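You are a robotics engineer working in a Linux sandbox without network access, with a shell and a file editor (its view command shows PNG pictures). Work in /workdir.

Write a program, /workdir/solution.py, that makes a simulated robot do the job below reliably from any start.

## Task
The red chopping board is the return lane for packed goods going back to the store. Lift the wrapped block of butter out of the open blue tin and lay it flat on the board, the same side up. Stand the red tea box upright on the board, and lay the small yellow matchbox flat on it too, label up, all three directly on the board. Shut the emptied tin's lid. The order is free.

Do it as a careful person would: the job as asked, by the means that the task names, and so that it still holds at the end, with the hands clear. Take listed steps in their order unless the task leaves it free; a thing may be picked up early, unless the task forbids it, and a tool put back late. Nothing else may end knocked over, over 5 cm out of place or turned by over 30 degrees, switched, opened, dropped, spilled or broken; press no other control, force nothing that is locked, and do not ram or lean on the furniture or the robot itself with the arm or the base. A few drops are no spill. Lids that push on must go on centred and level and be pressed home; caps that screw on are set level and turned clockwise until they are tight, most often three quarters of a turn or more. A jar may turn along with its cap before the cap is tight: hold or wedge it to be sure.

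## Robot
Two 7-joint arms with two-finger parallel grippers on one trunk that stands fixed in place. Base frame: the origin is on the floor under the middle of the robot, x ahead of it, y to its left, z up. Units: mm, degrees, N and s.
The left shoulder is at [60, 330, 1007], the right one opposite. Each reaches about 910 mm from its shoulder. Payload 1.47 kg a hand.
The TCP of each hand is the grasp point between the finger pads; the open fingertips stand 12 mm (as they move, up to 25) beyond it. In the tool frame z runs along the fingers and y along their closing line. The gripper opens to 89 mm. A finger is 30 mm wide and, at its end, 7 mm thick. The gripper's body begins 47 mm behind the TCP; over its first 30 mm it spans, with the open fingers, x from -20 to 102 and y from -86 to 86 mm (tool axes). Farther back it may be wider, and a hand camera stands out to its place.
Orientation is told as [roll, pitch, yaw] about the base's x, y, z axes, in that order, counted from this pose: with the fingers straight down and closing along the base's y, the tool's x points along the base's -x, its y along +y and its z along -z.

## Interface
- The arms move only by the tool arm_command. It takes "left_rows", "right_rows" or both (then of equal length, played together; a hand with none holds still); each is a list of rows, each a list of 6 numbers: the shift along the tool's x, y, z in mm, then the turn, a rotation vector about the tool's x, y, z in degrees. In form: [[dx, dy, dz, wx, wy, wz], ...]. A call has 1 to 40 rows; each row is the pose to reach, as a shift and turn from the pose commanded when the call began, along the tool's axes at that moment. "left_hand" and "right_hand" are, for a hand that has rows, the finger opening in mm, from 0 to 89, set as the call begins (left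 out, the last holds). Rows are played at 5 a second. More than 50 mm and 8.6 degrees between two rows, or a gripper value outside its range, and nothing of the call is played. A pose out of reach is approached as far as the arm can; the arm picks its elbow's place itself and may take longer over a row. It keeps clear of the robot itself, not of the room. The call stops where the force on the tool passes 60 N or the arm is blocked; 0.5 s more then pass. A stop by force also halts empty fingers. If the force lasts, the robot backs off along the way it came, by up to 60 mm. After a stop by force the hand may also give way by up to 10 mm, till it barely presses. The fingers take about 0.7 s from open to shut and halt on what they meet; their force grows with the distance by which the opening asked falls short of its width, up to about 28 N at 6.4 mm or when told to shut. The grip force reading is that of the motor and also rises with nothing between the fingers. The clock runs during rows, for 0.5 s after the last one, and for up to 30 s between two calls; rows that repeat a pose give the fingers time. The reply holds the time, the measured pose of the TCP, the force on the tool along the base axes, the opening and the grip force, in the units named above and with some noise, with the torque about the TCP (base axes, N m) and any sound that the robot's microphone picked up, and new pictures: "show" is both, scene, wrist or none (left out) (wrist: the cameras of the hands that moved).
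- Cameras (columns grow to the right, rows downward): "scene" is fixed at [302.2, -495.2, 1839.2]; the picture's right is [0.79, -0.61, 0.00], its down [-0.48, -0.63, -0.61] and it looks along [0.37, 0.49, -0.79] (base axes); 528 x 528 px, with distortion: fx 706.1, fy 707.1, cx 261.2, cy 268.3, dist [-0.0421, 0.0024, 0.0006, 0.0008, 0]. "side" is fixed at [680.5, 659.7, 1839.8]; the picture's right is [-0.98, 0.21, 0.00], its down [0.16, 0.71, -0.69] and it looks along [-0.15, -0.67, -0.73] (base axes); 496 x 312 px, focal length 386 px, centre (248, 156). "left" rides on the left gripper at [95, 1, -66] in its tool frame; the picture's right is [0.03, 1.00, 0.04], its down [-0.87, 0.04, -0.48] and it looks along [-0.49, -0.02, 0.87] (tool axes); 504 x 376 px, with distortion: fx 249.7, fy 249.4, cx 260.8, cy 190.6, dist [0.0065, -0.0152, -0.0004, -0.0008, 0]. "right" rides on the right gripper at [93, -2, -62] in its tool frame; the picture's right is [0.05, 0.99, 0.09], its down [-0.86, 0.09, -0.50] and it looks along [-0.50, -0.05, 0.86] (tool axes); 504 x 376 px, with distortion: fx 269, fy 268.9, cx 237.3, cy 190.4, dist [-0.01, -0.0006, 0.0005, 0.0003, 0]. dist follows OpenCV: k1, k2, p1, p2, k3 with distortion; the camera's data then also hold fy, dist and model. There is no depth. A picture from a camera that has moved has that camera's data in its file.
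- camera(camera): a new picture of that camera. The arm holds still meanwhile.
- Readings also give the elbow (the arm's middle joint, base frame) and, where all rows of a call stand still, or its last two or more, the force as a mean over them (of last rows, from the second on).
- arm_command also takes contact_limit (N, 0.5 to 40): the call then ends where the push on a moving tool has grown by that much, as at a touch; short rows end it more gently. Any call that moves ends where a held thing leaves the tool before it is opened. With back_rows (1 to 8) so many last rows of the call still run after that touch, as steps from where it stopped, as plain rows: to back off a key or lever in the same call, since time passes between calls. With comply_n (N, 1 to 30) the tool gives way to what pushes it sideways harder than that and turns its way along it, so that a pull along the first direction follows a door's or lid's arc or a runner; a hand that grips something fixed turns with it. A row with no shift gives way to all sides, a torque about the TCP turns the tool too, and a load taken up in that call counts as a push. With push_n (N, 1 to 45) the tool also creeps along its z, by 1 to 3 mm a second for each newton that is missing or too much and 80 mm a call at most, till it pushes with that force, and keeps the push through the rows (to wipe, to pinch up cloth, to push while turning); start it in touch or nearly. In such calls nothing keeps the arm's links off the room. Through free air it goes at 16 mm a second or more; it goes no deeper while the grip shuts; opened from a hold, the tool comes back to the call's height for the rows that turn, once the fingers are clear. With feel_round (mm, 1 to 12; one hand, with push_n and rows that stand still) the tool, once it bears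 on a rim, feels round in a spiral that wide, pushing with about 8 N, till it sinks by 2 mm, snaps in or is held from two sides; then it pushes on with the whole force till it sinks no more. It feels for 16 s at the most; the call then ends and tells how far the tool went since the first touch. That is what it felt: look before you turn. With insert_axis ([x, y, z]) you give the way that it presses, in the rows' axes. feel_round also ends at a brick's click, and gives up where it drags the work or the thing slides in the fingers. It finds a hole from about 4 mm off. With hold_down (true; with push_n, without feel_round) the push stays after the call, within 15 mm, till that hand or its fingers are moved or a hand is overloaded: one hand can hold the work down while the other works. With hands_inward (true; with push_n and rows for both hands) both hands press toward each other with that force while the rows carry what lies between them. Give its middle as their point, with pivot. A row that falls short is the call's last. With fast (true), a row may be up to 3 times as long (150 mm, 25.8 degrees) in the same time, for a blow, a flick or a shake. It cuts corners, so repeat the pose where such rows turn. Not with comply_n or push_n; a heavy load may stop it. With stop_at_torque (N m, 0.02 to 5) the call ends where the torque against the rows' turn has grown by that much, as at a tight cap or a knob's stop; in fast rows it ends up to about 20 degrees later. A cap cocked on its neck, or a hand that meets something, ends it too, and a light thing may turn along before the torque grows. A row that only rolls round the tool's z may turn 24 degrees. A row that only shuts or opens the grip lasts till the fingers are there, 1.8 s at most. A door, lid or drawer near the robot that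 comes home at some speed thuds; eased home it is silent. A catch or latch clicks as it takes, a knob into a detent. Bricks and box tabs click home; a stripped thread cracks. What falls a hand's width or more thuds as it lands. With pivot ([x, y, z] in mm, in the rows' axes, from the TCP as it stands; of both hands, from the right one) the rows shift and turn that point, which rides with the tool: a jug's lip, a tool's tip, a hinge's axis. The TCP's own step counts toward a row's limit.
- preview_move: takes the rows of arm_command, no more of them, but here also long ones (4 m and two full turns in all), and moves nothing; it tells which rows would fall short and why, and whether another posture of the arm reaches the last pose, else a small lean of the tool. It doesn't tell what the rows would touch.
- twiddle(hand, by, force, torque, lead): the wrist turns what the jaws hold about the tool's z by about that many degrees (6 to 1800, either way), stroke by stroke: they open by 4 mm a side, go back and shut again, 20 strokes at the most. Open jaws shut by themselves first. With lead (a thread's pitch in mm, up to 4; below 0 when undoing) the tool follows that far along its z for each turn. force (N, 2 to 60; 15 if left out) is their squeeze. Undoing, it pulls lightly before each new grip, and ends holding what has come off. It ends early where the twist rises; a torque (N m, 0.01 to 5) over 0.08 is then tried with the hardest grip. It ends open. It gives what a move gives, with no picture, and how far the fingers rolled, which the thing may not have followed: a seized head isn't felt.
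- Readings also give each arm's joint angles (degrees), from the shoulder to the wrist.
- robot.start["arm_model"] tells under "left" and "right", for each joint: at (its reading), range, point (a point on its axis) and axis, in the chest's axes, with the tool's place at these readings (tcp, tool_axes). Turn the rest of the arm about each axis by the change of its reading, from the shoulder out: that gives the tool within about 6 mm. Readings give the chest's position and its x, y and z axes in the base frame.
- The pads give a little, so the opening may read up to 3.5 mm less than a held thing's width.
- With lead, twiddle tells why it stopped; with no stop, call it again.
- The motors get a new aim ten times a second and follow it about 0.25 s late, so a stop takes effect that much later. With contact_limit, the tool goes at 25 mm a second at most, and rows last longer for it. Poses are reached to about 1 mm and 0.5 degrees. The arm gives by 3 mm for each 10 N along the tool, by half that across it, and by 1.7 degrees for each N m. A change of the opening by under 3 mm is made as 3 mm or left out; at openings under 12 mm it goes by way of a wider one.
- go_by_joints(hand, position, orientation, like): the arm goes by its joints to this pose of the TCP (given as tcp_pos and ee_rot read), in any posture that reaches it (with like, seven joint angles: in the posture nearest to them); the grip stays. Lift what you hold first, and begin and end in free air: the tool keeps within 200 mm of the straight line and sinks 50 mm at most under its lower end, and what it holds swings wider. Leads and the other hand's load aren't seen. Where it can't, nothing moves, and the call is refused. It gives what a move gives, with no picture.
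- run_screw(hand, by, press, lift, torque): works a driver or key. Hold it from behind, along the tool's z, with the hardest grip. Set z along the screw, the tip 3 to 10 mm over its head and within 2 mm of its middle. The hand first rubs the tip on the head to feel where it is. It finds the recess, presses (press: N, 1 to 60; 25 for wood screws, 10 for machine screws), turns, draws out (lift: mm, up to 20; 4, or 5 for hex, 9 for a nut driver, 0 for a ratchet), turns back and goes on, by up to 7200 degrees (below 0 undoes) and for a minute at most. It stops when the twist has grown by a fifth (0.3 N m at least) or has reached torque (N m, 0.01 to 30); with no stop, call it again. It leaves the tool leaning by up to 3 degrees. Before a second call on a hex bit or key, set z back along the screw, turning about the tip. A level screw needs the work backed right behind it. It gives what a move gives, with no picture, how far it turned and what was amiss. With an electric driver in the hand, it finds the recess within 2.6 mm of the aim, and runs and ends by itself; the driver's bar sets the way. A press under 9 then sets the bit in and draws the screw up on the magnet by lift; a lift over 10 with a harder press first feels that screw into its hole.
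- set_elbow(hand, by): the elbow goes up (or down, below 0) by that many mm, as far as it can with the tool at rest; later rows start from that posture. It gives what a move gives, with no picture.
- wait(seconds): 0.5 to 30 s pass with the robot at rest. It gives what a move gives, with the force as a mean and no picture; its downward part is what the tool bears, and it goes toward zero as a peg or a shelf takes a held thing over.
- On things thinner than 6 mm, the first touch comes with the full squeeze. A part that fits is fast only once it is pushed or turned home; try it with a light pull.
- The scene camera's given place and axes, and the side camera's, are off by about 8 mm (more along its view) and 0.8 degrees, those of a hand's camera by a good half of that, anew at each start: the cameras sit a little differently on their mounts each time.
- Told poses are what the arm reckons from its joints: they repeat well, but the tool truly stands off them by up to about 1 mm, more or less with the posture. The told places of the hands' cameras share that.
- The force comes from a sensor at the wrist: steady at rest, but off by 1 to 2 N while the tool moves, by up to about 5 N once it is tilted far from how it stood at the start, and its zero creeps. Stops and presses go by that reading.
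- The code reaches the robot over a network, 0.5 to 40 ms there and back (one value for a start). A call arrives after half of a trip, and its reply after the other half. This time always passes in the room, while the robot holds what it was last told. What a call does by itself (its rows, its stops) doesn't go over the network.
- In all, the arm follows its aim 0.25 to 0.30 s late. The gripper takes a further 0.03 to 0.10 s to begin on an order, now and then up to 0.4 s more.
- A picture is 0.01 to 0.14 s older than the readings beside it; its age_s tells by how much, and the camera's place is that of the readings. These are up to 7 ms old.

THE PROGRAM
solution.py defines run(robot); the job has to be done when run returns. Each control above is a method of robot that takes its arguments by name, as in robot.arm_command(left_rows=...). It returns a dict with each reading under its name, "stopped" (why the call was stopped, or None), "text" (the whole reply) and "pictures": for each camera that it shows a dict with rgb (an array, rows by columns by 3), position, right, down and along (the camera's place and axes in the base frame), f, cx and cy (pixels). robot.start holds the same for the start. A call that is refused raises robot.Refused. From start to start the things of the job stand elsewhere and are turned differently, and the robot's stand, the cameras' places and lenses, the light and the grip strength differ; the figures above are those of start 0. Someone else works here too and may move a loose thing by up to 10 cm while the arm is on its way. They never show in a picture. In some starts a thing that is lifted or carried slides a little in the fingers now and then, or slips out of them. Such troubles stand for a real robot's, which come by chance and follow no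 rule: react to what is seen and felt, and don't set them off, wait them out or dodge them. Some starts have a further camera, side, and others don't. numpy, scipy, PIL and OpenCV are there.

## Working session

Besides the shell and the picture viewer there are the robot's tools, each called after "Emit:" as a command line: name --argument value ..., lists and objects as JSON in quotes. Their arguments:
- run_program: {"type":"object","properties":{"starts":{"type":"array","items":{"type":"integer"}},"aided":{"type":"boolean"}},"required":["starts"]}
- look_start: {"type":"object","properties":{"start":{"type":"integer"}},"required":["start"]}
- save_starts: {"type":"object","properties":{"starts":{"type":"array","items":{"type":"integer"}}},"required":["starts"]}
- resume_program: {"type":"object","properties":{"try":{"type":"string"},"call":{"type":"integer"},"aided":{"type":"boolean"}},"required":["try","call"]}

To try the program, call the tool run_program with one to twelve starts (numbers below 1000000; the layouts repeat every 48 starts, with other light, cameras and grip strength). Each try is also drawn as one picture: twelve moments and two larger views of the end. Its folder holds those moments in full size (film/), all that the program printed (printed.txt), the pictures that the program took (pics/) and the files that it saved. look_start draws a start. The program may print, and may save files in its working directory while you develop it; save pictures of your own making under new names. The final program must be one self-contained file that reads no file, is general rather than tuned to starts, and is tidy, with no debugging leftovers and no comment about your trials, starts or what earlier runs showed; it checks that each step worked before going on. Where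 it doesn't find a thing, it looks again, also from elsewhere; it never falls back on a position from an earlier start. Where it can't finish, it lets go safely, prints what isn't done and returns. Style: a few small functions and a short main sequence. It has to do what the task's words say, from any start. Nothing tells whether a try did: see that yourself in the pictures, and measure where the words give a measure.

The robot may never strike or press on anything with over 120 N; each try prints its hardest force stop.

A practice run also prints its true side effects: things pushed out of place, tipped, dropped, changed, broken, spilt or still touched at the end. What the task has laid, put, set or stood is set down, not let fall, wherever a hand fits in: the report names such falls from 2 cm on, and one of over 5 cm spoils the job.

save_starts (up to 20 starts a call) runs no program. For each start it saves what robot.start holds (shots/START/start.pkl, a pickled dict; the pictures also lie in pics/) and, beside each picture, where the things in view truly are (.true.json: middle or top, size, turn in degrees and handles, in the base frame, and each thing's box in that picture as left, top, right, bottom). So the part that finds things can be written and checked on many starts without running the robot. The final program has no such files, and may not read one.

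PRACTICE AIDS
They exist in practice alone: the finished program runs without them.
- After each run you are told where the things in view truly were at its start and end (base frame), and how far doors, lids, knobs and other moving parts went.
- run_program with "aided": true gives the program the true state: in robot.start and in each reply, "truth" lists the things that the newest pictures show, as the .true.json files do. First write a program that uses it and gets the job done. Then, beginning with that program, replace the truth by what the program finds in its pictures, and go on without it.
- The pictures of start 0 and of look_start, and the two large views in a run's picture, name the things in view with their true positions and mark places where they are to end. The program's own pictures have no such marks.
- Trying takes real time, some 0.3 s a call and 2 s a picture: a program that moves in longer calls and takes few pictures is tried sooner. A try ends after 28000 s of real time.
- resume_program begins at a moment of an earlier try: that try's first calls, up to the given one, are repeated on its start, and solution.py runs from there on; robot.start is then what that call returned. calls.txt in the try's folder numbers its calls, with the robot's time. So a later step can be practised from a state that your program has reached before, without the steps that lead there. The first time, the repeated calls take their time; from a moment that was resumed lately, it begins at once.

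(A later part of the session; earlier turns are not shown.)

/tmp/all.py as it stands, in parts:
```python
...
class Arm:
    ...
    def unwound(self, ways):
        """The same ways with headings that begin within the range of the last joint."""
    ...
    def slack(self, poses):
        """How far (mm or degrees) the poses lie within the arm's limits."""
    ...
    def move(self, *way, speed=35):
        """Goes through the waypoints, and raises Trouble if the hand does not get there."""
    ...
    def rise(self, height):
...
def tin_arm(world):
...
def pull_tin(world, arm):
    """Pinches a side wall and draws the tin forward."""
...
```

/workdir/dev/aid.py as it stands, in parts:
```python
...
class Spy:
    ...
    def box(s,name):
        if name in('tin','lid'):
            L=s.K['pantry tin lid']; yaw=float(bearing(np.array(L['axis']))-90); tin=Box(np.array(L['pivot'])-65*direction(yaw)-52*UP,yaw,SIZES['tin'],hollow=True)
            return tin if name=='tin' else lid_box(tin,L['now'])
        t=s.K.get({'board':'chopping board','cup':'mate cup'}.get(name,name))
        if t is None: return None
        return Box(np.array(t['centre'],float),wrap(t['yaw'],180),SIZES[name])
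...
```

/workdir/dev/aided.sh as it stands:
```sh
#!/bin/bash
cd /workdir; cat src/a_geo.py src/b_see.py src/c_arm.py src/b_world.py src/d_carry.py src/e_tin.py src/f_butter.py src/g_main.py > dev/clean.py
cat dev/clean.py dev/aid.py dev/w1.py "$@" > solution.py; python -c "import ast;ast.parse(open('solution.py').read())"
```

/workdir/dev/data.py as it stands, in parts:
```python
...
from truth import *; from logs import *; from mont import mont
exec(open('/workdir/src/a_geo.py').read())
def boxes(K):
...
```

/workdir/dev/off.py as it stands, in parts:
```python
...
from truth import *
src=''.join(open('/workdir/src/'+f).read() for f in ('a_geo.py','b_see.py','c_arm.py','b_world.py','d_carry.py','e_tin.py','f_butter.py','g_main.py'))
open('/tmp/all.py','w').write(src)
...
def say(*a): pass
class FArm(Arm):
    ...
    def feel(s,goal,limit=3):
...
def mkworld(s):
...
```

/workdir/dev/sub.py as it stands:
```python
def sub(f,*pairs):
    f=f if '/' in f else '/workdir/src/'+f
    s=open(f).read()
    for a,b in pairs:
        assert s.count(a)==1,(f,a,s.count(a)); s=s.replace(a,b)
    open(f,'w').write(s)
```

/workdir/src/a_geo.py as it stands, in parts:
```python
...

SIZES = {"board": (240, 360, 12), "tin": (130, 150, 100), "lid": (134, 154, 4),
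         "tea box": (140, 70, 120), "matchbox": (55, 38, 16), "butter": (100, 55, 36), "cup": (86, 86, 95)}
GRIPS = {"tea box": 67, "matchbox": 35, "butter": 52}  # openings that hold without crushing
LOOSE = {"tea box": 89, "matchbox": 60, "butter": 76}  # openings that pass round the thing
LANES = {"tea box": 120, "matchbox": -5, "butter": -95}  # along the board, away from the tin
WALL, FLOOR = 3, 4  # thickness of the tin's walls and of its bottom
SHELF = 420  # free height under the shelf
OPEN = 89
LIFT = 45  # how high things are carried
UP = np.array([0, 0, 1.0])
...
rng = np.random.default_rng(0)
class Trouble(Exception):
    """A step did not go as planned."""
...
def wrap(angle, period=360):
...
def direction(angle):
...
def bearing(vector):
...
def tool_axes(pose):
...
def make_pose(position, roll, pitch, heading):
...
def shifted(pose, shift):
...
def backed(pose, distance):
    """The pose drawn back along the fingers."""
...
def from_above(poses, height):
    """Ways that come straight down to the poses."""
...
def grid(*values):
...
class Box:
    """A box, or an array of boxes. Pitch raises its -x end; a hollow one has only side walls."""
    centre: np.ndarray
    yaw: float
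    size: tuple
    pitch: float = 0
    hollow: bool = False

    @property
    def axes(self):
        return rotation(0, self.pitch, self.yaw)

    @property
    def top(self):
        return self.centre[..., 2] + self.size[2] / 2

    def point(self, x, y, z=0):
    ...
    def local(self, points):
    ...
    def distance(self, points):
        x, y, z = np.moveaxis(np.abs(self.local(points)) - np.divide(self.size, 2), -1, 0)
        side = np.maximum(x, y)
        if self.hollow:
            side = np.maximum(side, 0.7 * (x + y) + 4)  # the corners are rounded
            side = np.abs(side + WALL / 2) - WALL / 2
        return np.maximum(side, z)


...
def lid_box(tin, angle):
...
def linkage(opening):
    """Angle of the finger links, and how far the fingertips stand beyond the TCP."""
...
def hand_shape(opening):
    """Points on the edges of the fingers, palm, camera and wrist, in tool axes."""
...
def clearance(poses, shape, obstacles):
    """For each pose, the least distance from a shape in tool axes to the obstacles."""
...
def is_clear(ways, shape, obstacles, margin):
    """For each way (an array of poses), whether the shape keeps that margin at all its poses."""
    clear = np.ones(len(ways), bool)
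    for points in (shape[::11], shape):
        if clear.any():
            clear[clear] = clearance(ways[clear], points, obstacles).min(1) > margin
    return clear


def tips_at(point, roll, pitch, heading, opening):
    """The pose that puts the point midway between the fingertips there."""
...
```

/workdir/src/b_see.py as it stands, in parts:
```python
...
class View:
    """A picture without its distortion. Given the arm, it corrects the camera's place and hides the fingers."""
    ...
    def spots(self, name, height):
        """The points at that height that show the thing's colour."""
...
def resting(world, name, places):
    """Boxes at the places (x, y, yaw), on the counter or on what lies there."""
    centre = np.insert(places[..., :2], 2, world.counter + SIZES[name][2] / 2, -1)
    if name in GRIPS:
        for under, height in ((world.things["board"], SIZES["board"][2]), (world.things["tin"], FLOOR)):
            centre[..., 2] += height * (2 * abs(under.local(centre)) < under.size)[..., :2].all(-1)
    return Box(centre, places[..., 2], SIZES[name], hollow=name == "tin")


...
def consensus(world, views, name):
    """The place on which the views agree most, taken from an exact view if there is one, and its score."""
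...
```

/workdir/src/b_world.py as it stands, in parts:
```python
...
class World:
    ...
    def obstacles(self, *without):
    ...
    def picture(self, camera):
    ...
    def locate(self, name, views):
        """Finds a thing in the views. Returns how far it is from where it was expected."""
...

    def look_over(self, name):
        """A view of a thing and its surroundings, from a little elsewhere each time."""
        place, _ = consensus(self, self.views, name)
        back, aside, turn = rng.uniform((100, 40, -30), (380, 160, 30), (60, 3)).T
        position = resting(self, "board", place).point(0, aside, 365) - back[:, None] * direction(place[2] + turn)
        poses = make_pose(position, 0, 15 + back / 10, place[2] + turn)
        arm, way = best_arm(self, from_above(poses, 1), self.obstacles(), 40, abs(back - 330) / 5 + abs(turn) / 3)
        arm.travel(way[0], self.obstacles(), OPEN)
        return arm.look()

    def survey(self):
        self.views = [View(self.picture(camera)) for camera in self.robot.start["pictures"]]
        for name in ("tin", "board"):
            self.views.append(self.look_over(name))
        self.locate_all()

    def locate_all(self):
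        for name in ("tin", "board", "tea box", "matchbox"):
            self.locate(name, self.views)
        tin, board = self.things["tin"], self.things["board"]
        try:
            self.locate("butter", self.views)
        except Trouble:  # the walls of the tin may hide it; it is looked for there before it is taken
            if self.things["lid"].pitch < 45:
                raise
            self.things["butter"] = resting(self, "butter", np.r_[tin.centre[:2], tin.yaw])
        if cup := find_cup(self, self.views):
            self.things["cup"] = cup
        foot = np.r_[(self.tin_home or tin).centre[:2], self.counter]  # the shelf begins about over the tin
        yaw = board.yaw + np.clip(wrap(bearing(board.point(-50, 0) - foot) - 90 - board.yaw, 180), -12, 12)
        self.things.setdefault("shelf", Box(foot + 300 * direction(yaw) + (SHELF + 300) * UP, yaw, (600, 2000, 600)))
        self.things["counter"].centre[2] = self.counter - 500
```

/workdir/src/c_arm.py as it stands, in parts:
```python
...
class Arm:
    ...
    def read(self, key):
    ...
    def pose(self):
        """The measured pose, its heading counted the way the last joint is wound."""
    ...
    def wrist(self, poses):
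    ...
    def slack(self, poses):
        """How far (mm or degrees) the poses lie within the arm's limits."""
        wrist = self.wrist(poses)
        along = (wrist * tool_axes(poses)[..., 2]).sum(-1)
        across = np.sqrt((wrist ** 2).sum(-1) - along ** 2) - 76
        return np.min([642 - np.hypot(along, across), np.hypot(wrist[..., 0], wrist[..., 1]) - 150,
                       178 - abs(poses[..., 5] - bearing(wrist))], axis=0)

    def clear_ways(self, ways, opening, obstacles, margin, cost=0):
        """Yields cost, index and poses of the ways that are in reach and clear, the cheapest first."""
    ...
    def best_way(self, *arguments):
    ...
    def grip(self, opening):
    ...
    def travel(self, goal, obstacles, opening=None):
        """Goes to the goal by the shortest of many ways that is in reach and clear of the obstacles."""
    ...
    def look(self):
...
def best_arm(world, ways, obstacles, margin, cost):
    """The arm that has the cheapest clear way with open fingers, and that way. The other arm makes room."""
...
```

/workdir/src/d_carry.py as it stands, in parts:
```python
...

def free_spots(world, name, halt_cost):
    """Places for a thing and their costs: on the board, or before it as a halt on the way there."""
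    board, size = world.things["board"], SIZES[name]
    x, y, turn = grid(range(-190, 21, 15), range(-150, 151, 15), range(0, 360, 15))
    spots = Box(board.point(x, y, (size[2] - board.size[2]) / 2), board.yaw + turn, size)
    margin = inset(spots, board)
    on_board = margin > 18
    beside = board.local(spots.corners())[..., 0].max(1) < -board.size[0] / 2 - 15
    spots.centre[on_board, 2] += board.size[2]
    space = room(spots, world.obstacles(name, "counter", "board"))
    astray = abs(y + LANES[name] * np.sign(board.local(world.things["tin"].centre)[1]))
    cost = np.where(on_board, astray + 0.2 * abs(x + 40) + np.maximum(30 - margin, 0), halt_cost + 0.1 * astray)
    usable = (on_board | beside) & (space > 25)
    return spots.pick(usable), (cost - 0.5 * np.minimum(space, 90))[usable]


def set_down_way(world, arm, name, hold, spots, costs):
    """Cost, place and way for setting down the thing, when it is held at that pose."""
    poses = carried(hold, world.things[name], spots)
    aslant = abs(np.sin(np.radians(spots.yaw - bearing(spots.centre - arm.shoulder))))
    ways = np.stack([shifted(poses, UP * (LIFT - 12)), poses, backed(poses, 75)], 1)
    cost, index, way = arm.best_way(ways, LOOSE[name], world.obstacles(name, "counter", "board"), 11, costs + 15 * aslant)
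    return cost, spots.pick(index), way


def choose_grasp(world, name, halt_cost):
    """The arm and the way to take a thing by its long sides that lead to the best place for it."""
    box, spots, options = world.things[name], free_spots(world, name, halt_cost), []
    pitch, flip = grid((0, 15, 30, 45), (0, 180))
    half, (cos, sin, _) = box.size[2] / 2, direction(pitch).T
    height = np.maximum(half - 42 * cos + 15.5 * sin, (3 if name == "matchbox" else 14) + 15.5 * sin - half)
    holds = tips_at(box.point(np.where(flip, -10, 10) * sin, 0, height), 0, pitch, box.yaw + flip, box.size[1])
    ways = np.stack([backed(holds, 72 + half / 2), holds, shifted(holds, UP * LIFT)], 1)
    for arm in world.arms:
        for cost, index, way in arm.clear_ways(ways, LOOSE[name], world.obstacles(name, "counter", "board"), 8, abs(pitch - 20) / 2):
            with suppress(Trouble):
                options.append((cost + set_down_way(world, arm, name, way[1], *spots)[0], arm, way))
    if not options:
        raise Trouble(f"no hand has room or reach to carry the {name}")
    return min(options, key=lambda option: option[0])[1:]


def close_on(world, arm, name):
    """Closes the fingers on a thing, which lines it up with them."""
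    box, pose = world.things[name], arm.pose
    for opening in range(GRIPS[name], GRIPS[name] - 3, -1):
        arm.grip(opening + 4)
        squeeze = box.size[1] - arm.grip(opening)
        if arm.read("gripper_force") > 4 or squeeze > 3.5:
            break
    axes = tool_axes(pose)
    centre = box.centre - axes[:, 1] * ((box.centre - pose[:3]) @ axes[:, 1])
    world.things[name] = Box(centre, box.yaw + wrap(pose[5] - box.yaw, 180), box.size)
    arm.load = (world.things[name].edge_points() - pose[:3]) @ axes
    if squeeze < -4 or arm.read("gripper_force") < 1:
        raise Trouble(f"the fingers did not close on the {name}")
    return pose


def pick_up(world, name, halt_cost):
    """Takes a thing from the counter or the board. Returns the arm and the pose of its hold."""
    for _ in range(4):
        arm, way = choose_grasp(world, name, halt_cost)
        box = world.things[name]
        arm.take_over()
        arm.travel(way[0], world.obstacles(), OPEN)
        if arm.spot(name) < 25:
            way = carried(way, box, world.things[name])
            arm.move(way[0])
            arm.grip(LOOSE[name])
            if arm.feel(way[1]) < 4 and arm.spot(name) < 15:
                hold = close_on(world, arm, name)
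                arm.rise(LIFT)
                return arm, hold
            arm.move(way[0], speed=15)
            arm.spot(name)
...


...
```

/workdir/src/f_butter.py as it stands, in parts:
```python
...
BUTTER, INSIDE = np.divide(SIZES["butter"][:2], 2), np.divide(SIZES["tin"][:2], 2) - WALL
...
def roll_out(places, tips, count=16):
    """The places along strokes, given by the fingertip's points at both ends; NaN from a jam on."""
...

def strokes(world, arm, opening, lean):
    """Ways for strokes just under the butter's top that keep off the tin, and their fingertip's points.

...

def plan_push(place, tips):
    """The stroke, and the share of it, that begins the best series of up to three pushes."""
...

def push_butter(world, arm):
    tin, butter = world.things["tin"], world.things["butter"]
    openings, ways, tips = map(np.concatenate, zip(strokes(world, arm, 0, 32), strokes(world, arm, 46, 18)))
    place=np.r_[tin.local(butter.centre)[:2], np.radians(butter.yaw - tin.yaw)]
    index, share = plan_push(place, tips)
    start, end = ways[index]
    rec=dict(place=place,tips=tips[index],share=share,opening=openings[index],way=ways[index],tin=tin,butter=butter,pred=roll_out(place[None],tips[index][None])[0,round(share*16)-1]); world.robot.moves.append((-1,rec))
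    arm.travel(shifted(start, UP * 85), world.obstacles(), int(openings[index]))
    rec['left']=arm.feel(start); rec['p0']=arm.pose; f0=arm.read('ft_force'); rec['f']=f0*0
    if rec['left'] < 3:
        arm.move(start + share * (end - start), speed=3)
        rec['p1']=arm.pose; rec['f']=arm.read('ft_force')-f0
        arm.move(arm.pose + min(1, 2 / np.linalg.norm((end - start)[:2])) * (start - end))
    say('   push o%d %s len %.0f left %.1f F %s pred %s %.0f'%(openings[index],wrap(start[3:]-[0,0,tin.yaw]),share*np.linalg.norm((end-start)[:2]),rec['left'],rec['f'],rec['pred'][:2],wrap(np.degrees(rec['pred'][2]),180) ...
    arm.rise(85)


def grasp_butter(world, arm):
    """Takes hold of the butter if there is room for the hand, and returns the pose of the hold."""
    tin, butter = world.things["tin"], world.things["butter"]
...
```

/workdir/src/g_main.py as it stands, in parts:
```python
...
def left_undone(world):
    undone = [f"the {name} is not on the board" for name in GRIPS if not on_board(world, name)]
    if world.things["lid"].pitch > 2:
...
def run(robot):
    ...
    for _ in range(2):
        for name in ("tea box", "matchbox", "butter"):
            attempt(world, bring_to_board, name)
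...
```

View /workdir/dev/m0.png

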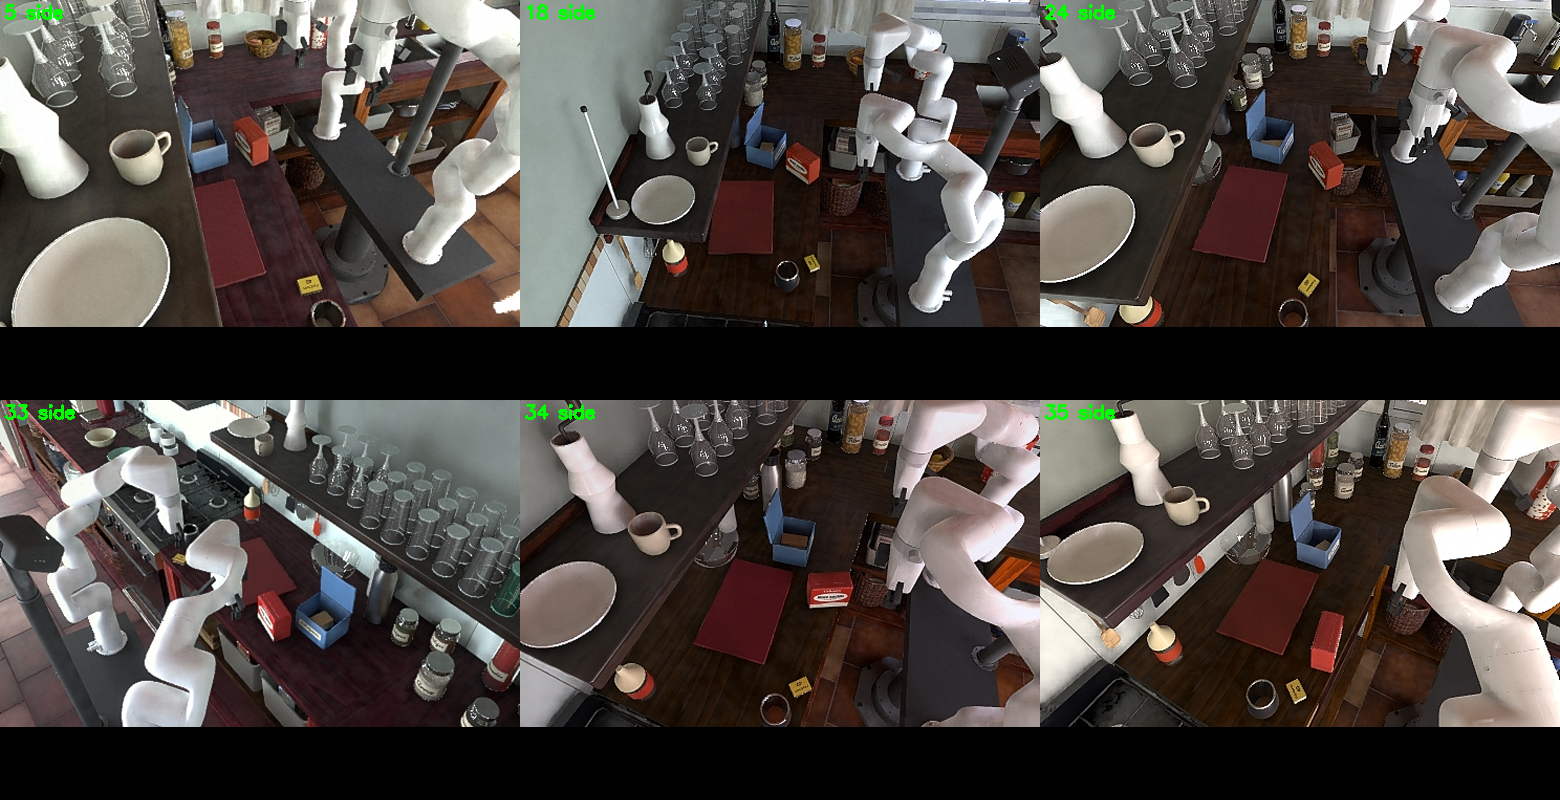

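```bash
cd /workdir/dev; cp -r ../src src_old3; python - <<'E'
from sub import sub
sub('a_geo.py',
('''GRIPS = {"tea box": 67, "matchbox": 35, "butter": 52}  # openings that hold without crushing
LOOSE = {"tea box": 89, "matchbox": 60, "butter": 76}  # openings that pass round the thing
LANES = {"tea box": 120, "matchbox": -5, "butter": -95}  # along the board, away from the tin
''','''GOODS = {"tea box": 120, "matchbox": -5, "butter": -95}  # their places along the board, away from the tin
'''),
('''Pitch raises its -x end; a hollow one has only side walls."""''','''Pitch raises its -x end. The tin is hollow and the cup is round."""'''),
('    hollow: bool = False\n','    name: str = ""\n'),
('''        if self.hollow:
''','''        if self.name == "cup":
            side = np.hypot(x + self.size[0] / 2, y + self.size[1] / 2) - self.size[0] / 2
        if self.name == "tin":
'''),
('"lid": (134, 154, 4)','"lid": (134, 152, 4)'))
sub('b_see.py',('name in GRIPS','name in GOODS'),('hollow=name == "tin"','name=name'))
sub('g_main.py',('name in GRIPS','name in GOODS'),('for name in ("tea box", "matchbox", "butter"):','for name in GOODS:'))
sub('c_arm.py',('''                       178 - abs(poses[..., 5] - bearing(wrist))], axis=0)''','''                       wrist[..., 0] - 30, 178 - abs(poses[..., 5] - bearing(wrist))], axis=0)'''))
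s=open('/workdir/src/b_world.py').read()
a=s.index('    def look_over'); 
s=s[:a]+'''    def look_over(self, place):
        """Adds a view of a place (x, y, yaw) and its surroundings, from a little elsewhere each time."""
        back, turn = rng.uniform((0, -35), (380, 35), (150, 2)).T
        heading = turn + (self.things["board"].yaw if "board" in self.things else place[2])
        position = np.r_[place[:2], self.counter + 370] - back[:, None] * direction(heading)
        ways = from_above(make_pose(position, 0, 15 + back / 10, heading), 1)
        arm, way = best_arm(self, ways, self.obstacles(), 40, abs(back - 330) / 5 + abs(turn) / 3)
        arm.travel(way[0], self.obstacles(), OPEN)
        self.views.append(arm.look())

    def search(self, name):
        """Looks where the views so far suggest a thing, and then elsewhere until it is found."""
        place, _ = consensus(self, self.views, name)
        for angle in rng.permutation(range(-60, 61, 20)):
            with suppress(Trouble):
                self.look_over(place)
                return self.locate(name, self.views)
            place = np.r_[600 * direction(angle)[:2], angle]
        raise Trouble(f"the {name} is nowhere to be seen")

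    def survey(self):
        self.views = [View(self.picture(camera)) for camera in ("scene", "side") if camera in self.robot.start["pictures"]]
        for name in ("tin", "board", "tea box", "matchbox"):
            self.search(name)
        self.locate_all()

'''+s[s.index('    def locate_all'):]
open('/workdir/src/b_world.py','w').write(s)
sub('d_carry.py',
('''def free_spots(''','''def span(box, heading):
    """The width of a box between the fingers of a hand with that heading."""
    return box.size[int(abs(wrap(heading - box.yaw, 180)) < 45)]


def loose(box, heading):
    """An opening that passes round the box."""
    return min(span(box, heading) + 22, OPEN)


def free_spots('''),
('''    cost, index, way = arm.best_way(ways, LOOSE[name], world.obstacles(name, "counter", "board"), 11, costs + 15 * aslant)
''','''    opening, obstacles = loose(world.things[name], hold[5]), world.obstacles(name, "counter", "board")
    cost, index, way = arm.best_way(ways, opening, obstacles, 11, costs + 15 * aslant)
'''),
('''    aslant = abs(np.sin(np.radians(spots.yaw - bearing''','''    aslant = abs(np.sin(np.radians(poses[:, 5] - bearing'''),
('''to take a thing by its long sides that lead''','''to take a thing that lead'''),
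('''    pitch, flip = grid((0, 15, 30, 45), (0, 180))
''','''    pitch, obstacles = np.array([0, 15, 30, 45]), world.obstacles(name, "counter", "board")
'''),
('''    holds = tips_at(box.point(np.where(flip, -10, 10) * sin, 0, height), 0, pitch, box.yaw + flip, box.size[1])
    ways = np.stack([backed(holds, 72 + half / 2), holds, shifted(holds, UP * LIFT)], 1)
    for arm in world.arms:
        for cost, index, way in arm.clear_ways(ways, LOOSE[name], world.obstacles(name, "counter", "board"), 8, abs(pitch - 20) / 2):
''','''    for arm, heading in product(world.arms, box.yaw + np.arange(0, 360, 90 if name == "matchbox" else 180)):
        tips = box.point(0, 0, height) + 10 * sin[:, None] * direction(heading)
        holds = tips_at(tips, 0, pitch, heading, span(box, heading))
        ways = np.stack([backed(holds, 72 + half / 2), holds, shifted(holds, UP * LIFT)], 1)
        costs = abs(pitch - 20) / 2 + 3 * span(box, heading) - 8 * clearance(holds, hand_shape(OPEN), obstacles).clip(max=12)
        for cost, _, way in arm.clear_ways(ways, loose(box, heading), obstacles, 6, costs):
'''),
('''    for opening in range(GRIPS[name], GRIPS[name] - 3, -1):
        arm.grip(opening + 4)
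        squeeze = box.size[1] - arm.grip(opening)
''','''    width = span(box, pose[5])
    for opening in range(width - 3, width - 6, -1):  # just enough to hold it without crushing it
        arm.grip(opening + 4)
        squeeze = width - arm.grip(opening)
'''),
('wrap(pose[5] - box.yaw, 180)','wrap(pose[5] - box.yaw, 90)'),
('''            arm.grip(LOOSE[name])
            if arm.feel''','''            arm.grip(loose(world.things[name], way[0, 5]))
            if arm.feel'''),
('''    arm.grip(LOOSE[name])
    world''','''    arm.grip(loose(spot, way[1, 5]))
    world'''))
for f in ('aid.py','data.py'): sub('./'+f,('hollow=True','name="tin"'))
E
grep -n "LANES\|LOOSE\|GRIPS" ../src/*; sed -i 's/LANES\[/GOODS[/' ../src/d_carry.py; python t3.py 5 18 24 33 34 35 1 2 31
```

```text
../src/d_carry.py:25:    astray = abs(y + LANES[name] * np.sign(board.local(world.things["tin"].centre)[1]))
5 yaw 2 t:L30[-25 120] m:L30[-40 -15] b:R7[-190 -135] b:L15[ -25 -105] pull 75 rows 726 minx [201, 201] 3s
18 yaw -18 t:L15[-25 120] m:L15[-40 -15] b:R7[-190  -60] b:R30[ -40 -105] pull 76 rows 621 minx [201, 201] 2s
24 yaw -22 t:L30[-25 120] m:L30[-40 -15] b:R0[-190  -90] b:L30[ -40 -105] pull 75 rows 692 minx [201, 201] 2s
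33 yaw 10 t:L30[-25 120] m:L15[-40 -15] b:R0[-190 -120] b:L15[ -40 -105] pull 93 rows 677 minx [201, 201] 2s
34 yaw 1 t:L15[-25 120] m:L15[-40 -15] b:R7[-190  -45] b:L30[ -25 -105] pull 75 rows 628 minx [201, 201] 2s
35 yaw 7 t:L15[-25 120] m:L15[-40 -15] b:R0[-190 -105] b:R45[   5 -105] pull 114 rows 560 minx [201, 201] 2s
1 yaw 54 t:L30[-25 120] m:L15[-40 -15] b:L7[-190 -120] b:L15[ -40 -105] pull 75 rows 577 minx [99, 201] 5s
2 yaw 33 t:L30[-25 120] m:L15[-40 -15] b:L0[-190  -90] b:L15[ -40 -105] pull 75 rows 644 minx [64, 201] 4s
31 yaw -56 t:R30[-25 120] m:R15[-40 -15] b:R0[-190 -105] b:R30[ 20 -90] pull 75 rows 619 minx [201, 132] 3s
```

```bash
cd /workdir/dev; python - <<'E'
from sub import sub
sub('b_world.py',('''for camera in ("scene", "side") if camera in self.robot.start["pictures"]]''','''for camera in self.robot.start["pictures"]]'''))
s=open('/workdir/src/f_butter.py').read()
a=s.index('def strokes('); b=s.index('def plan_push('); c=s.index('def push_butter('); d=s.index('def grasp_butter(')
s=s[:a]+'''def fingertip(finger):
    """Points round the tip of a finger, given as the opening with the sign of its side, or of both if shut."""
    x, y = grid((-15.5, -5, 5, 15.5), (-7 * (finger <= 0), 7 * (finger >= 0)))
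    return np.c_[x, finger / 2 + y, np.full(8, linkage(abs(finger))[1])]


def fingertip_at(spots, finger):
    return shifted(spots, -tool_axes(spots) @ fingertip(finger).mean(0))


def fingertip_spots(world, finger, heading):
    """Poses of a fingertip just under the butter's top with which the hand keeps off the tin's walls."""
    tin, level = world.things["tin"], world.things["butter"].top - 8
    scan, spots = np.arange(-66, 67, 2), []
    for roll, pitch in product(range(-32, 33, 8), (0, 12, 24)):
        points = (hand_shape(abs(finger)) - fingertip(finger).mean(0)) @ tool_axes(make_pose(UP, roll, pitch, heading)).T
        points = points[points[:, 2] < tin.top - level + 4, :2]
        free = abs(abs(points + scan[:, None, None]) - INSIDE - WALL / 2).min(1) > 5
        if free.any(0).all():
            x, y = scan[(abs(rng.uniform(-66, 66, (20, 2, 1)) - scan) + 999 * ~free.T).argmin(-1)].T
            spots.extend(make_pose(tin.point(x, y, level - tin.centre[2]), roll, pitch, tin.yaw + heading))
    return spots


def strokes(world, arm, finger):
    """Strokes that touch nothing but the butter: the finger, its tip's poses and its tip's points at both ends."""
    pools = [fingertip_spots(world, finger, heading) for heading in range(0, 360, 15)]
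    ends = arm.unwound(np.concatenate([rng.choice(pool, (2 * len(pool), 2)) for pool in pools if pool]))
    change = abs(ends[:, 1] - ends[:, 0])
    length = np.hypot(change[:, 0], change[:, 1])
    ends = ends[(length > np.maximum(12, change[:, 3:].sum(1))) & (length < 75)]
    ways = fingertip_at(np.linspace(ends[:, 0], ends[:, 1], 3, axis=1), finger)
    ways = np.concatenate([ways, shifted(ways[:, ::2], 85 * UP)], 1)
    usable = arm.slack(ways).min(1) > 3
    usable[usable] = is_clear(ways[usable], hand_shape(abs(finger)), world.obstacles("butter"), 3)
    tips = ways[usable, :3:2, None, :3] + (fingertip(finger) - 3 * UP) @ tool_axes(ends[usable]).swapaxes(-1, -2)
    return np.full(len(tips), finger), ends[usable], world.things["tin"].local(tips) @ [1, 1j, 0]


'''+s[b:c]+'''def push_butter(world, arm):
    tin, butter = world.things["tin"], world.things["butter"]
    fingers, ends, tips = map(np.concatenate, zip(*(strokes(world, arm, finger) for finger in (0, 46, -46))))
    place=np.r_[tin.local(butter.centre)[:2], np.radians(butter.yaw - tin.yaw)]
    index, share = plan_push(place, tips)
    start, end = ends[index]
    way = fingertip_at(np.linspace(start, start + share * (end - start), 10), fingers[index])
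    rec=dict(place=place,tips=tips[index],share=share,opening=fingers[index],way=way,tin=tin,butter=butter,pred=roll_out(place[None],tips[index][None])[0,round(share*16)-1]); world.robot.moves.append((-1,rec))
    arm.travel(shifted(way[0], UP * 85), world.obstacles(), int(abs(fingers[index])))
    rec['left']=arm.feel(way[0]); rec['p0']=arm.pose; f0=arm.read('ft_force'); rec['f']=f0*0
    if rec['left'] < 3:
        arm.move(*way[1:], speed=4)
        rec['p1']=arm.pose; rec['f']=arm.read('ft_force')-f0
        arm.move(way[-2])
    say('   push o%d %s %s len %.0f left %.1f F %s pred %s %.0f'%(fingers[index],wrap(start[3:]-[0,0,tin.yaw]),way[-1,3:5],share*np.linalg.norm((end-start)[:2]),rec['left'],rec['f'],rec['pred'][:2],wrap(np.degrees(rec['pred'][2]),180)))
    arm.rise(85)


'''+s[d:]
open('/workdir/src/f_butter.py','w').write(s)
sub('a_geo.py',('''    for points in (shape[::11], shape):
        if clear.any():
            clear[clear] = clearance(ways[clear], points, obstacles).min(1) > margin
''','''    for points in (shape[::11], shape):
        left = np.flatnonzero(clear)
        for first in range(0, len(left), 50):
            batch = left[first:first + 50]
            clear[batch] = clearance(ways[batch], points, obstacles).min(1) > margin
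'''))
E
cat > /tmp/d.py <<'E'
exec(open('/workdir/dev/off.py').read())
w=mkworld(11); del w.things['tea box']; arm=tin_arm(w); pull_tin(w,arm); tin=w.things['tin']; w.things['lid']=lid_box(tin,100)
print(len(hand_shape(0)))
for f in (0,46,-46):
    t=time.time(); r=strokes(w,arm,f); print(f,len(r[0]),time.time()-t, r[2][:,0].mean(1).real.min(),r[2][:,0].mean(1).real.max())
E
python /tmp/d.py
```

```text
409
0 2590 1.9003360271453857 -42.943267203339104 50.41024220730042
46 748 1.1459944248199463 -53.17308793254895 44.85034744665639
-46 680 1.0877654552459717 -53.17308793254905 44.850347446656365
```

```bash
cd /workdir/dev; time python -W ignore t6.py 2 11 18 19 28 31 35 1
```

```text
2 (-13,1,89) o46 (-1,-4,-86) o0 (9,2,-80) o0 (-8,-9,-72) o0 (1,-3,-65) o0 (-8,-3,-58) o-46 (3,3,-47) 37s
11 (-16,-7,82) o46 (-9,-5,77) o46 (-3,-4,75) o46 (13,-7,62) o0 (-9,-4,49) o46 (-5,-5,46) 24s
18 (-0,11,-76) o-46 (15,16,-64) o0 (-0,4,-59) o0 (-8,-5,-51) o0 (6,-1,-45) 19s
19 (12,17,80) o0 (-9,16,60) o-46 (8,-3,48) 12s
28 (8,-15,-78) o0 (18,-11,-71) o0 (-8,-15,-51) o0 (2,-7,-47) 17s
31 (-19,5,89) o-46 (-3,11,81) o0 (-13,8,71) o46 (-8,9,69) o0 (8,-10,59) o0 (-6,-8,53) 29s
35 (-16,7,71) o46 (-2,-7,76) o0 (8,-7,67) o0 (11,5,62) o0 (-9,7,48) o0 (5,3,42) 22s
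1 (-3,-16,1) o-46 (-9,2,9) o-46 (-4,-15,22) o-46 (-5,-3,33) 17s
real	1m34.769s
user	2m54.709s
sys	0m1.087s
```

```bash
cd /workdir; dev/aided.sh
```

```text
(no output)
```

Emit:
run_program --starts '[2,11,35,31]' --aided true

```text
start 2: the program crashed; ended at 1701 s after 601 calls; force stops 0; side effects: butter was dragged, not carried; picture: runs/032_start2/film.png
truly, at the start (base frame, mm): butter middle [641.0, 400.0, 918.0], turned 122.0 degrees; chopping board middle [448.0, 672.0, 902.0], turned -133.0 degrees; tea box middle [456.0, 413.0, 956.0], turned -55.0 degrees; matchbox middle [206.0, 827.0, 904.0], turned -36.0 degrees; pantry tin lid middle [706.0, 441.0, 1064.0], turned to 87.3 degrees (shut 0.0, open 105.0)
truly, at the end (base frame, mm): butter middle [706.0, 393.0, 918.0], turned 111.0 degrees; chopping board middle [422.0, 689.0, 902.0], turned -138.0 degrees; tea box middle [319.0, 764.0, 968.0], turned 42.0 degrees; matchbox middle [396.0, 653.0, 916.0], turned -138.0 degrees; pantry tin lid middle [744.0, 432.0, 1061.0], turned to 105.0 degrees (shut 0.0, open 105.0); painted jug middle [653.0, -647.0, 1014.0], turned -142.0 degrees
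truly, parts that move: pantry tin lid turns from 0 (shut) to 105 (open) degrees: 87.3 at the start, 87.3 to 105 on the way, 105 at the end; matchbox tray slides from 0 (shut) to 38 (open) mm: 0 at the start, 0 to 0 on the way, 0 at the end; gas cooker oven knob turns from 0 (shut) to 210 (open) degrees: 0 at the start, 0 to 0 on the way, 0 at the end
solution.py:902: RuntimeWarning: invalid value encountered in divide
  corner = (np.copysign(BUTTER[0], (out / turn).real) + 1j * np.copysign(BUTTER[1], (out / turn).imag)) * turn
solution.py:881: RuntimeWarning: invalid value encountered in divide
  lever, depth, drag = lever / normal / gyration, depth.clip(0), (drag / normal).imag
bring_to_board: the fingers find no room round the butter
bring_to_board: the fingers find no room round the butter
bring_to_board: the fingers find no room round the butter
bring_to_board: no finger gets down beside the butter
push_tin_back: the tin is not to be seen
Traceback (most recent call last):
  File "solution.py", line 1175, in run
    try: _run(spy)
         ~~~~^^^^^
  File "solution.py", line 1097, in run
    attempt(world, push_tin_back)
    ~~~~~~~^^^^^^^^^^^^^^^^^^^^^^
  File "solution.py", line 1068, in attempt
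    step(world, *arguments)
    ~~~~^^^^^^^^^^^^^^^^^^^
  File "solution.py", line 1160, in g
    if a[0].robot.n>MAXCALLS: raise SystemExit('too long')
                              ^^^^^^^^^^^^^^^^^^^^^^^^^^^^
SystemExit: too long

During handling of the above exception, another exception occurred:

Traceback (most recent call last):
  File "solution.py", line 1176, in run
    finally: pickle.dump(spy.log,open('log.pkl','wb')); pickle.dump(spy.moves,open('moves.pkl','wb')); print('t=%.0f calls %d'%(spy.last['time_s'],spy.n))
                                                        ~~~~~~~~~~~^^^^^^^^^^^^^^^^^^^^^^^^^^^^^^^^^^
_pickle.PicklingError: Can't pickle <class '<run_path>.Box'>: import of module '<run_path>' failed

start 11: the program crashed; ended at 1317 s after 524 calls; force stops 0; side effects: none; picture: runs/032_start11/film.png
truly, at the start (base frame, mm): butter middle [717.0, -239.0, 918.0], turned -110.0 degrees; chopping board middle [818.0, 81.0, 902.0], turned 173.0 degrees; tea box middle [573.0, 65.0, 956.0], turned 86.0 degrees; matchbox middle [562.0, 355.0, 904.0], turned -165.0 degrees; pantry tin lid middle [797.0, -248.0, 1064.0], turned to 87.4 degrees (shut 0.0, open 105.0)
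truly, at the end (base frame, mm): butter middle [765.0, -16.0, 926.0], turned 173.0 degrees; chopping board middle [819.0, 81.0, 902.0], turned 173.0 degrees; tea box middle [805.0, 204.0, 968.0], turned 174.0 degrees; matchbox middle [774.0, 71.0, 916.0], turned 174.0 degrees; pantry tin lid middle [725.0, -250.0, 1001.0], turned to -0.0 degrees (shut 0.0, open 105.0); pantry tin middle [725.0, -250.0, 946.0], turned -103.0 degrees
truly, parts that move: pantry tin lid turns from 0 (shut) to 105 (open) degrees: 87.4 at the start, -0 to 105 on the way, -0 at the end; matchbox tray slides from 0 (shut) to 38 (open) mm: 0 at the start, 0 to 0 on the way, 0 at the end; gas cooker oven knob turns from 0 (shut) to 210 (open) degrees: -0 at the start, -0 to -0 on the way, -0 at the end; gas cooker small ring knob turns from 0 (shut) to 160 (open) degrees: -0 at the start, -0 to -0 on the way, -0 at the end; gas cooker third ring knob turns from 0 (shut) to 160 (open) degrees: -0 at the start, -0 to -0 on the way, -0 at the end
solution.py:902: RuntimeWarning: invalid value encountered in divide
  corner = (np.copysign(BUTTER[0], (out / turn).real) + 1j * np.copysign(BUTTER[1], (out / turn).imag)) * turn
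solution.py:881: RuntimeWarning: invalid value encountered in divide
  lever, depth, drag = lever / normal / gyration, depth.clip(0), (drag / normal).imag
bring_to_board: the fingers find no room round the butter
bring_to_board: the fingers find no room round the butter
Not done: the lid is not shut
Traceback (most recent call last):
  File "solution.py", line 1176, in run
    finally: pickle.dump(spy.log,open('log.pkl','wb')); pickle.dump(spy.moves,open('moves.pkl','wb')); print('t=%.0f calls %d'%(spy.last['time_s'],spy.n))
                                                        ~~~~~~~~~~~^^^^^^^^^^^^^^^^^^^^^^^^^^^^^^^^^^
_pickle.PicklingError: Can't pickle <class '<run_path>.Box'>: import of module '<run_path>' failed

start 35: the program crashed; ended at 1541 s after 611 calls; force stops 0; side effects: none; picture: runs/032_start35/film.png
truly, at the start (base frame, mm): butter middle [737.0, -137.0, 925.0], turned -102.0 degrees; chopping board middle [761.0, 165.0, 909.0], turned -167.0 degrees; tea box middle [500.0, 221.0, 963.0], turned 108.0 degrees; matchbox middle [504.0, 380.0, 911.0], turned -29.0 degrees; pantry tin lid middle [829.0, -131.0, 1070.0], turned to 97.7 degrees (shut 0.0, open 105.0); matchbox tray middle [504.0, 380.0, 908.0], slid to 0.0 (shut 0.0, open 38.0)
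truly, at the end (base frame, mm): butter middle [760.0, -172.0, 925.0], turned -136.0 degrees; chopping board middle [761.0, 165.0, 909.0], turned -167.0 degrees; tea box middle [705.0, 278.0, 975.0], turned 13.0 degrees; matchbox middle [721.0, 143.0, 923.0], turned -107.0 degrees; pantry tin lid middle [847.0, -181.0, 1068.0], turned to 103.1 degrees (shut 0.0, open 105.0); pantry tin middle [764.0, -179.0, 953.0], turned -91.0 degrees; matchbox tray middle [721.0, 143.0, 920.0], slid to 0.0 (shut 0.0, open 38.0); mate cup middle [556.0, 462.0, 950.0], turned 127.0 degrees; thermos flask middle [1008.0, -248.0, 1040.0], turned -153.0 degrees; lid middle [957.0, -366.0, 1027.0], turned -150.0 degrees; storage jar middle [957.0, -366.0, 967.0], turned -150.0 degrees; glass bowl middle [977.0, 39.0, 954.0], turned -104.0 degrees; straw tin middle [1035.0, -142.0, 1003.0], turned -164.0 degrees; coffee cup middle [813.0, 332.0, 1398.0], turned -145.0 degrees
truly, parts that move: pantry tin lid turns from 0 (shut) to 105 (open) degrees: 97.7 at the start, 97.7 to 105 on the way, 103.1 at the end; matchbox tray slides from 0 (shut) to 38 (open) mm: 0 at the start, 0 to 0.1 on the way, 0 at the end; gas cooker oven knob turns from 0 (shut) to 210 (open) degrees: 0 at the start, 0 to 0 on the way, 0 at the end; gas cooker small ring knob turns from 0 (shut) to 160 (open) degrees: -0 at the start, -0 to -0 on the way, -0 at the end
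solution.py:902: RuntimeWarning: invalid value encountered in divide
  corner = (np.copysign(BUTTER[0], (out / turn).real) + 1j * np.copysign(BUTTER[1], (out / turn).imag)) * turn
solution.py:881: RuntimeWarning: invalid value encountered in divide
  lever, depth, drag = lever / normal / gyration, depth.clip(0), (drag / normal).imag
bring_to_board: the fingers find no room round the butter
bring_to_board: the fingers find no room round the butter
bring_to_board: stopped in row 4 (right hand): the held thing left the tool; the commanded pose is now the measured one
bring_to_board: stopped in row 8 (right hand): the held thing left the tool; the commanded pose is now the measured one
push_tin_back: the tin did not go back to its place
push_tin_back: the tin did not go back to its place
push_tin_back: the tin did not go back to its place
Traceback (most recent call last):
  File "solution.py", line 1068, in attempt
    step(world, *arguments)
    ~~~~^^^^^^^^^^^^^^^^^^^
  File "solution.py", line 1161, in g
    r=f(*a,**k)
  File "solution.py", line 849, in push_tin_back
    raise Trouble("the tin did not go back to its place")
<run_path>.Trouble: the tin did not go back to its place

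During handling of the above exception, another exception occurred:

Traceback (most recent call last):
  File "solution.py", line 1175, in run
    try: _run(spy)
         ~~~~^^^^^
  File "solution.py", line 1097, in run
    attempt(world, push_tin_back)
    ~~~~~~~^^^^^^^^^^^^^^^^^^^^^^
  File "solution.py", line 1072, in attempt
    clear_hands(world)
    ~~~~~~~~~~~^^^^^^^
  File "solution.py", line 1160, in g
    if a[0].robot.n>MAXCALLS: raise SystemExit('too long')
                              ^^^^^^^^^^^^^^^^^^^^^^^^^^^^
SystemExit: too long

During handling of the above exception, another exception occurred:

Traceback (most recent call last):
  File "solution.py", line 1176, in run
    finally: pickle.dump(spy.log,open('log.pkl','wb')); pickle.dump(spy.moves,open('moves.pkl','wb')); print('t=%.0f calls %d'%(spy.last['time_s'],spy.n))
                                                        ~~~~~~~~~~~^^^^^^^^^^^^^^^^^^^^^^^^^^^^^^^^^^
_pickle.PicklingError: Can't pickle <class '<run_path>.Box'>: import of module '<run_path>' failed

start 31: the program crashed; ended at 1318 s after 502 calls; force stops 0; side effects: none; picture: runs/032_start31/film.png
truly, at the start (base frame, mm): butter middle [374.0, -629.0, 921.0], turned -147.0 degrees; chopping board middle [665.0, -450.0, 905.0], turned 122.0 degrees; tea box middle [360.0, -454.0, 959.0], turned -72.0 degrees; matchbox middle [546.0, -174.0, 907.0], turned 10.0 degrees; pantry tin lid middle [412.0, -694.0, 1066.0], turned to 79.7 degrees (shut 0.0, open 105.0); matchbox tray middle [546.0, -174.0, 905.0], slid to 0.0 (shut 0.0, open 38.0); highball middle [439.0, -760.0, 1432.0], turned -144.0 degrees
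truly, at the end (base frame, mm): 
truly, parts that move: pantry tin lid turns from 0 (shut) to 105 (open) degrees: 79.7 at the start, -0 to 105 on the way, -0 at the end; matchbox tray slides from 0 (shut) to 38 (open) mm: 0 at the start, 0 to 0 on the way, 0 at the end; gas cooker oven knob turns from 0 (shut) to 210 (open) degrees: 0 at the start, 0 to 0 on the way, 0 at the end
solution.py:902: RuntimeWarning: invalid value encountered in divide
  corner = (np.copysign(BUTTER[0], (out / turn).real) + 1j * np.copysign(BUTTER[1], (out / turn).imag)) * turn
solution.py:881: RuntimeWarning: invalid value encountered in divide
  lever, depth, drag = lever / normal / gyration, depth.clip(0), (drag / normal).imag
bring_to_board: the fingers find no room round the butter
bring_to_board: stopped in row 7 (right hand): the held thing left the tool; the commanded pose is now the measured one
bring_to_board: stopped in row 3 (right hand): the held thing left the tool; the commanded pose is now the measured one
Not done: the lid is not shut
Traceback (most recent call last):
  File "solution.py", line 1176, in run
    finally: pickle.dump(spy.log,open('log.pkl','wb')); pickle.dump(spy.moves,open('moves.pkl','wb')); print('t=%.0f calls %d'%(spy.last['time_s'],spy.n))
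                                                        ~~~~~~~~~~~^^^^^^^^^^^^^^^^^^^^^^^^^^^^^^^^^^
_pickle.PicklingError: Can't pickle <class '<run_path>.Box'>: import of module '<run_path>' failed
```

```bash
cd /workdir; head -90 runs/032_start2/trace.txt
```

```text
   see tin #8 s0.85 moved 0 err [-3.   2.8  4. ] -0.0 lid 72/87
   see board #9 s0.78 moved 0 err [-4.5 -2.2  4. ] 0.5
   see tea box #10 s0.91 moved 0 err [-4.3  1.7  4. ] 2.3
   see matchbox #11 s0.93 moved 0 err [-3.2 -0.4  4. ] -0.7
   see tin #11 s1.14 moved 0 err [-3.1  2.7  4. ] -0.1 lid 72/87
   see board #11 s1.08 moved 0 err [-4.5 -2.   4. ] 0.5
   see tea box #11 s1.21 moved 0 err [-4.3  1.8  4. ] 2.3
   see matchbox #11 s1.23 moved 0 err [-3.1 -0.7  4. ] -0.7
   see butter FAILED 0.62
   cup [ 37.5 730.2 947.5] 0.91
   see tin #11 s1.14 moved 6 err [ 0.2  5.  -0. ] -0.2 lid 73/87
   see board #11 s1.12 moved 6 err [-5.6  1.8 -0. ] 0.5
   see tea box #11 s1.20 moved 4 err [-3.3  2.4 -0. ] 2.0
   see matchbox #11 s1.23 moved 4 err [-2.8  0.4 -0. ] -0.6
   see butter FAILED 0.63
   cup [ 36.4 730.9 943.5] 0.98
touch_board t=66 call 22
   see tea box #12 s1.18 moved 4 err [-0.7  0.8 -0. ] 1.0
   see tea box #13 s0.68 moved 3 err [-3.  -0.5 -0. ] 1.0
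   grip tea box 67 70.0 9.4
pick_up tea box t=90 call 30
   see tea box #14 s0.96 moved 2 err [-1.3  0.7 -0. ] -0.3
put_down left tea box t=101 call 36
   see matchbox #15 s1.24 moved 2 err [-1.1 -0.3 -0. ] -0.3
   see matchbox #16 s1.21 moved 1 err [-0.2 -0.2 -0. ] -0.1
   grip matchbox 35 37.9 18.9
pick_up matchbox t=118 call 45
   see matchbox #17 s1.23 moved 1 err [ 0.4  0.8 -0. ] -0.4
put_down left matchbox t=135 call 53
   see tin #18 s1.18 moved 5 err [-0.4  0.7 -0. ] -0.0 lid 89/87
   see butter #18 s0.93 moved 95 err [-0.   0.6 -0. ] 0.3 rel [-12.3   0.9] 90
pull_tin left t=153 call 62
   see tin #19 s1.19 moved 2 err [-0.3 -0.3 -0. ] 0.3 lid 89/87
   see butter #19 s1.22 moved 2 err [-0.2  0.2 -0. ] 0.1 rel [-12.7   2. ] 90
open_lid left t=170 call 71
   see tin #20 s1.19 moved 0 err [ 0. -0. -0.] 0.2 lid 102/100
   see butter #20 s1.22 moved 1 err [-0.1  0.5 -0. ] -0.1 rel [-12.8   2. ] 90
   push o-46 [ 24.   0. -90.] [9. 0.] len 51 left 1.1 F [ 0.6  0.6 -1.1] pred [-2.9 -2.6] -86
push_butter left t=203 call 81
   see tin #21 s1.18 moved 0 err [-0.1 -0.  -0. ] 0.2 lid 103/100
   see butter #21 s1.11 moved 23 err [-0.8  0.3 -0. ] -0.1 rel [ 4.5 -3.1] -85
   push o0 [-32.   0. -75.] [-15.5   0. ] len 47 left 10.5 F [0. 0. 0.] pred [-4.3  0. ] -79
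push_butter left t=231 call 89
   see tin #22 s1.14 moved 12 err [ 0.1  0.1 -0. ] 0.0 lid 105/105
   see butter #22 s1.18 moved 11 err [-1.2  0.7 -0. ] -0.1 rel [ 4.8 -3.1] -85
   push o0 [ 32.   0. 120.] [20. 12.] len 33 left 8.3 F [-0. -0.  0.] pred [ -8.5 -12.7] -76
push_butter left t=262 call 98
   see tin #23 s1.17 moved 7 err [-0.1 -0.  -0. ] 0.1 lid 105/105
   see butter #23 s1.21 moved 7 err [-1.2  0.2 -0. ] 0.7 rel [ 5.8 -3.1] -85
   push o0 [ 24.   0. -75.] [11.  19.5] len 38 left 0.5 F [-0.5 -0.8  0.6] pred [17.6 -5.3] -74
push_butter left t=294 call 108
   see tin #24 s1.17 moved 3 err [-0.3 -0.1 -0. ] 0.2 lid 105/105
   see butter #24 s1.07 moved 28 err [-1.3  0.3 -0. ] -1.1 rel [21.3  0.1] -75
   push o0 [ 32.  12. 105.] [ 6.  21.8] len 50 left 13.5 F [0. 0. 0.] pred [-9.7 -4.3] -53
push_butter left t=323 call 117
   see tin #25 s1.13 moved 14 err [ 0.2 -0.  -0. ] 0.4 lid 105/105
   see butter #25 s1.16 moved 12 err [-1.4 -0.2 -0. ] -0.4 rel [21.4  0.3] -75
pull_tin left t=345 call 128
   see tin #26 s1.18 moved 1 err [-0.3  0.8 -0. ] 0.2 lid 105/105
   see butter #26 s1.22 moved 1 err [-0.7  0.9 -0. ] 0.4 rel [21.7  0.4] -75
   push o46 [  24.    0. -165.] [6. 0.] len 19 left 30.4 F [-0.  0.  0.] pred [20.6 -8.6] -72
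push_butter left t=373 call 137
   see tin #27 s1.19 moved 0 err [-0.2  0.5 -0. ] 0.2 lid 105/105
   see butter #27 s1.22 moved 0 err [-0.8  0.6 -0. ] 0.3 rel [21.5  0.5] -75
   push o0 [  24.    0. -165.] [11.5  0. ] len 20 left 6.3 F [0. 0. 0.] pred [ 21.7 -13.1] -73
push_butter left t=409 call 147
   see tin #28 s1.18 moved 0 err [-0.3  0.7 -0. ] 0.2 lid 105/105
   see butter #28 s1.22 moved 0 err [-0.8  0.7 -0. ] 0.3 rel [21.6  0.4] -75
   push o0 [ 32.  12. 105.] [24.5 23.2] len 27 left 13.8 F [0. 0. 0.] pred [  5.1 -10.7] -67
push_butter left t=442 call 157
   see tin #29 s1.11 moved 16 err [-0.4  0.3 -0. ] -0.1 lid 105/105
   see butter #29 s1.14 moved 15 err [-0.2  0.4 -0. ] 0.5 rel [21.8  0.6] -75
   push o0 [  32.    0. -165.] [17.   7.5] len 30 left 2.5 F [-0.7  0.2  0.8] pred [ 18.  -12.8] -68
push_butter left t=484 call 171
   see tin #30 s1.16 moved 6 err [-0.2  0.3 -0. ] 0.2 lid 105/105
   see butter #30 s1.09 moved 22 err [-0.9  0.6 -0. ] -0.2 rel [ 20.4 -15. ] -74
   push o0 [32. 12. 90.] [ 4.5 20.2] len 40 left 13.6 F [-0.  0.  0.] pred [ -2.3 -16.2] -52
push_butter left t=516 call 180
   see tin #31 s1.12 moved 14 err [ 0.4 -0.4 -0. ] 0.5 lid 105/105
   see butter #31 s1.17 moved 12 err [-1.   0.8 -0. ] 0.7 rel [ 20.4 -14.7] -74
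pull_tin left t=537 call 190
   see tin #32 s1.18 moved 1 err [ 0.1  0.5 -0. ] 0.1 lid 105/105
   see butter #32 s1.22 moved 1 err [-0.7  0.5 -0. ] 0.3 rel [ 20.8 -15. ] -74
   push o0 [ 32.   0. 105.] [11. 21.] len 46 left 6.7 F [ 0.  0. -0.] pred [ -3.8 -16.6] -49
push_butter left t=564 call 199
   see tin #33 s1.13 moved 14 err [ 0.2 -0.2 -0. ] 0.2 lid 105/105
   see butter #33 s1.18 moved 9 err [-0.9  0.2 -0. ] -0.1 rel [ 20.1 -15.2] -73
   push o0 [32. 12. 90.] [ 2. 12.] len 45 left 13.7 F [-0.  0.  0.] pred [ -7. -18.] -46
push_butter left t=594 call 208
clear_hands t=604 call 212
```

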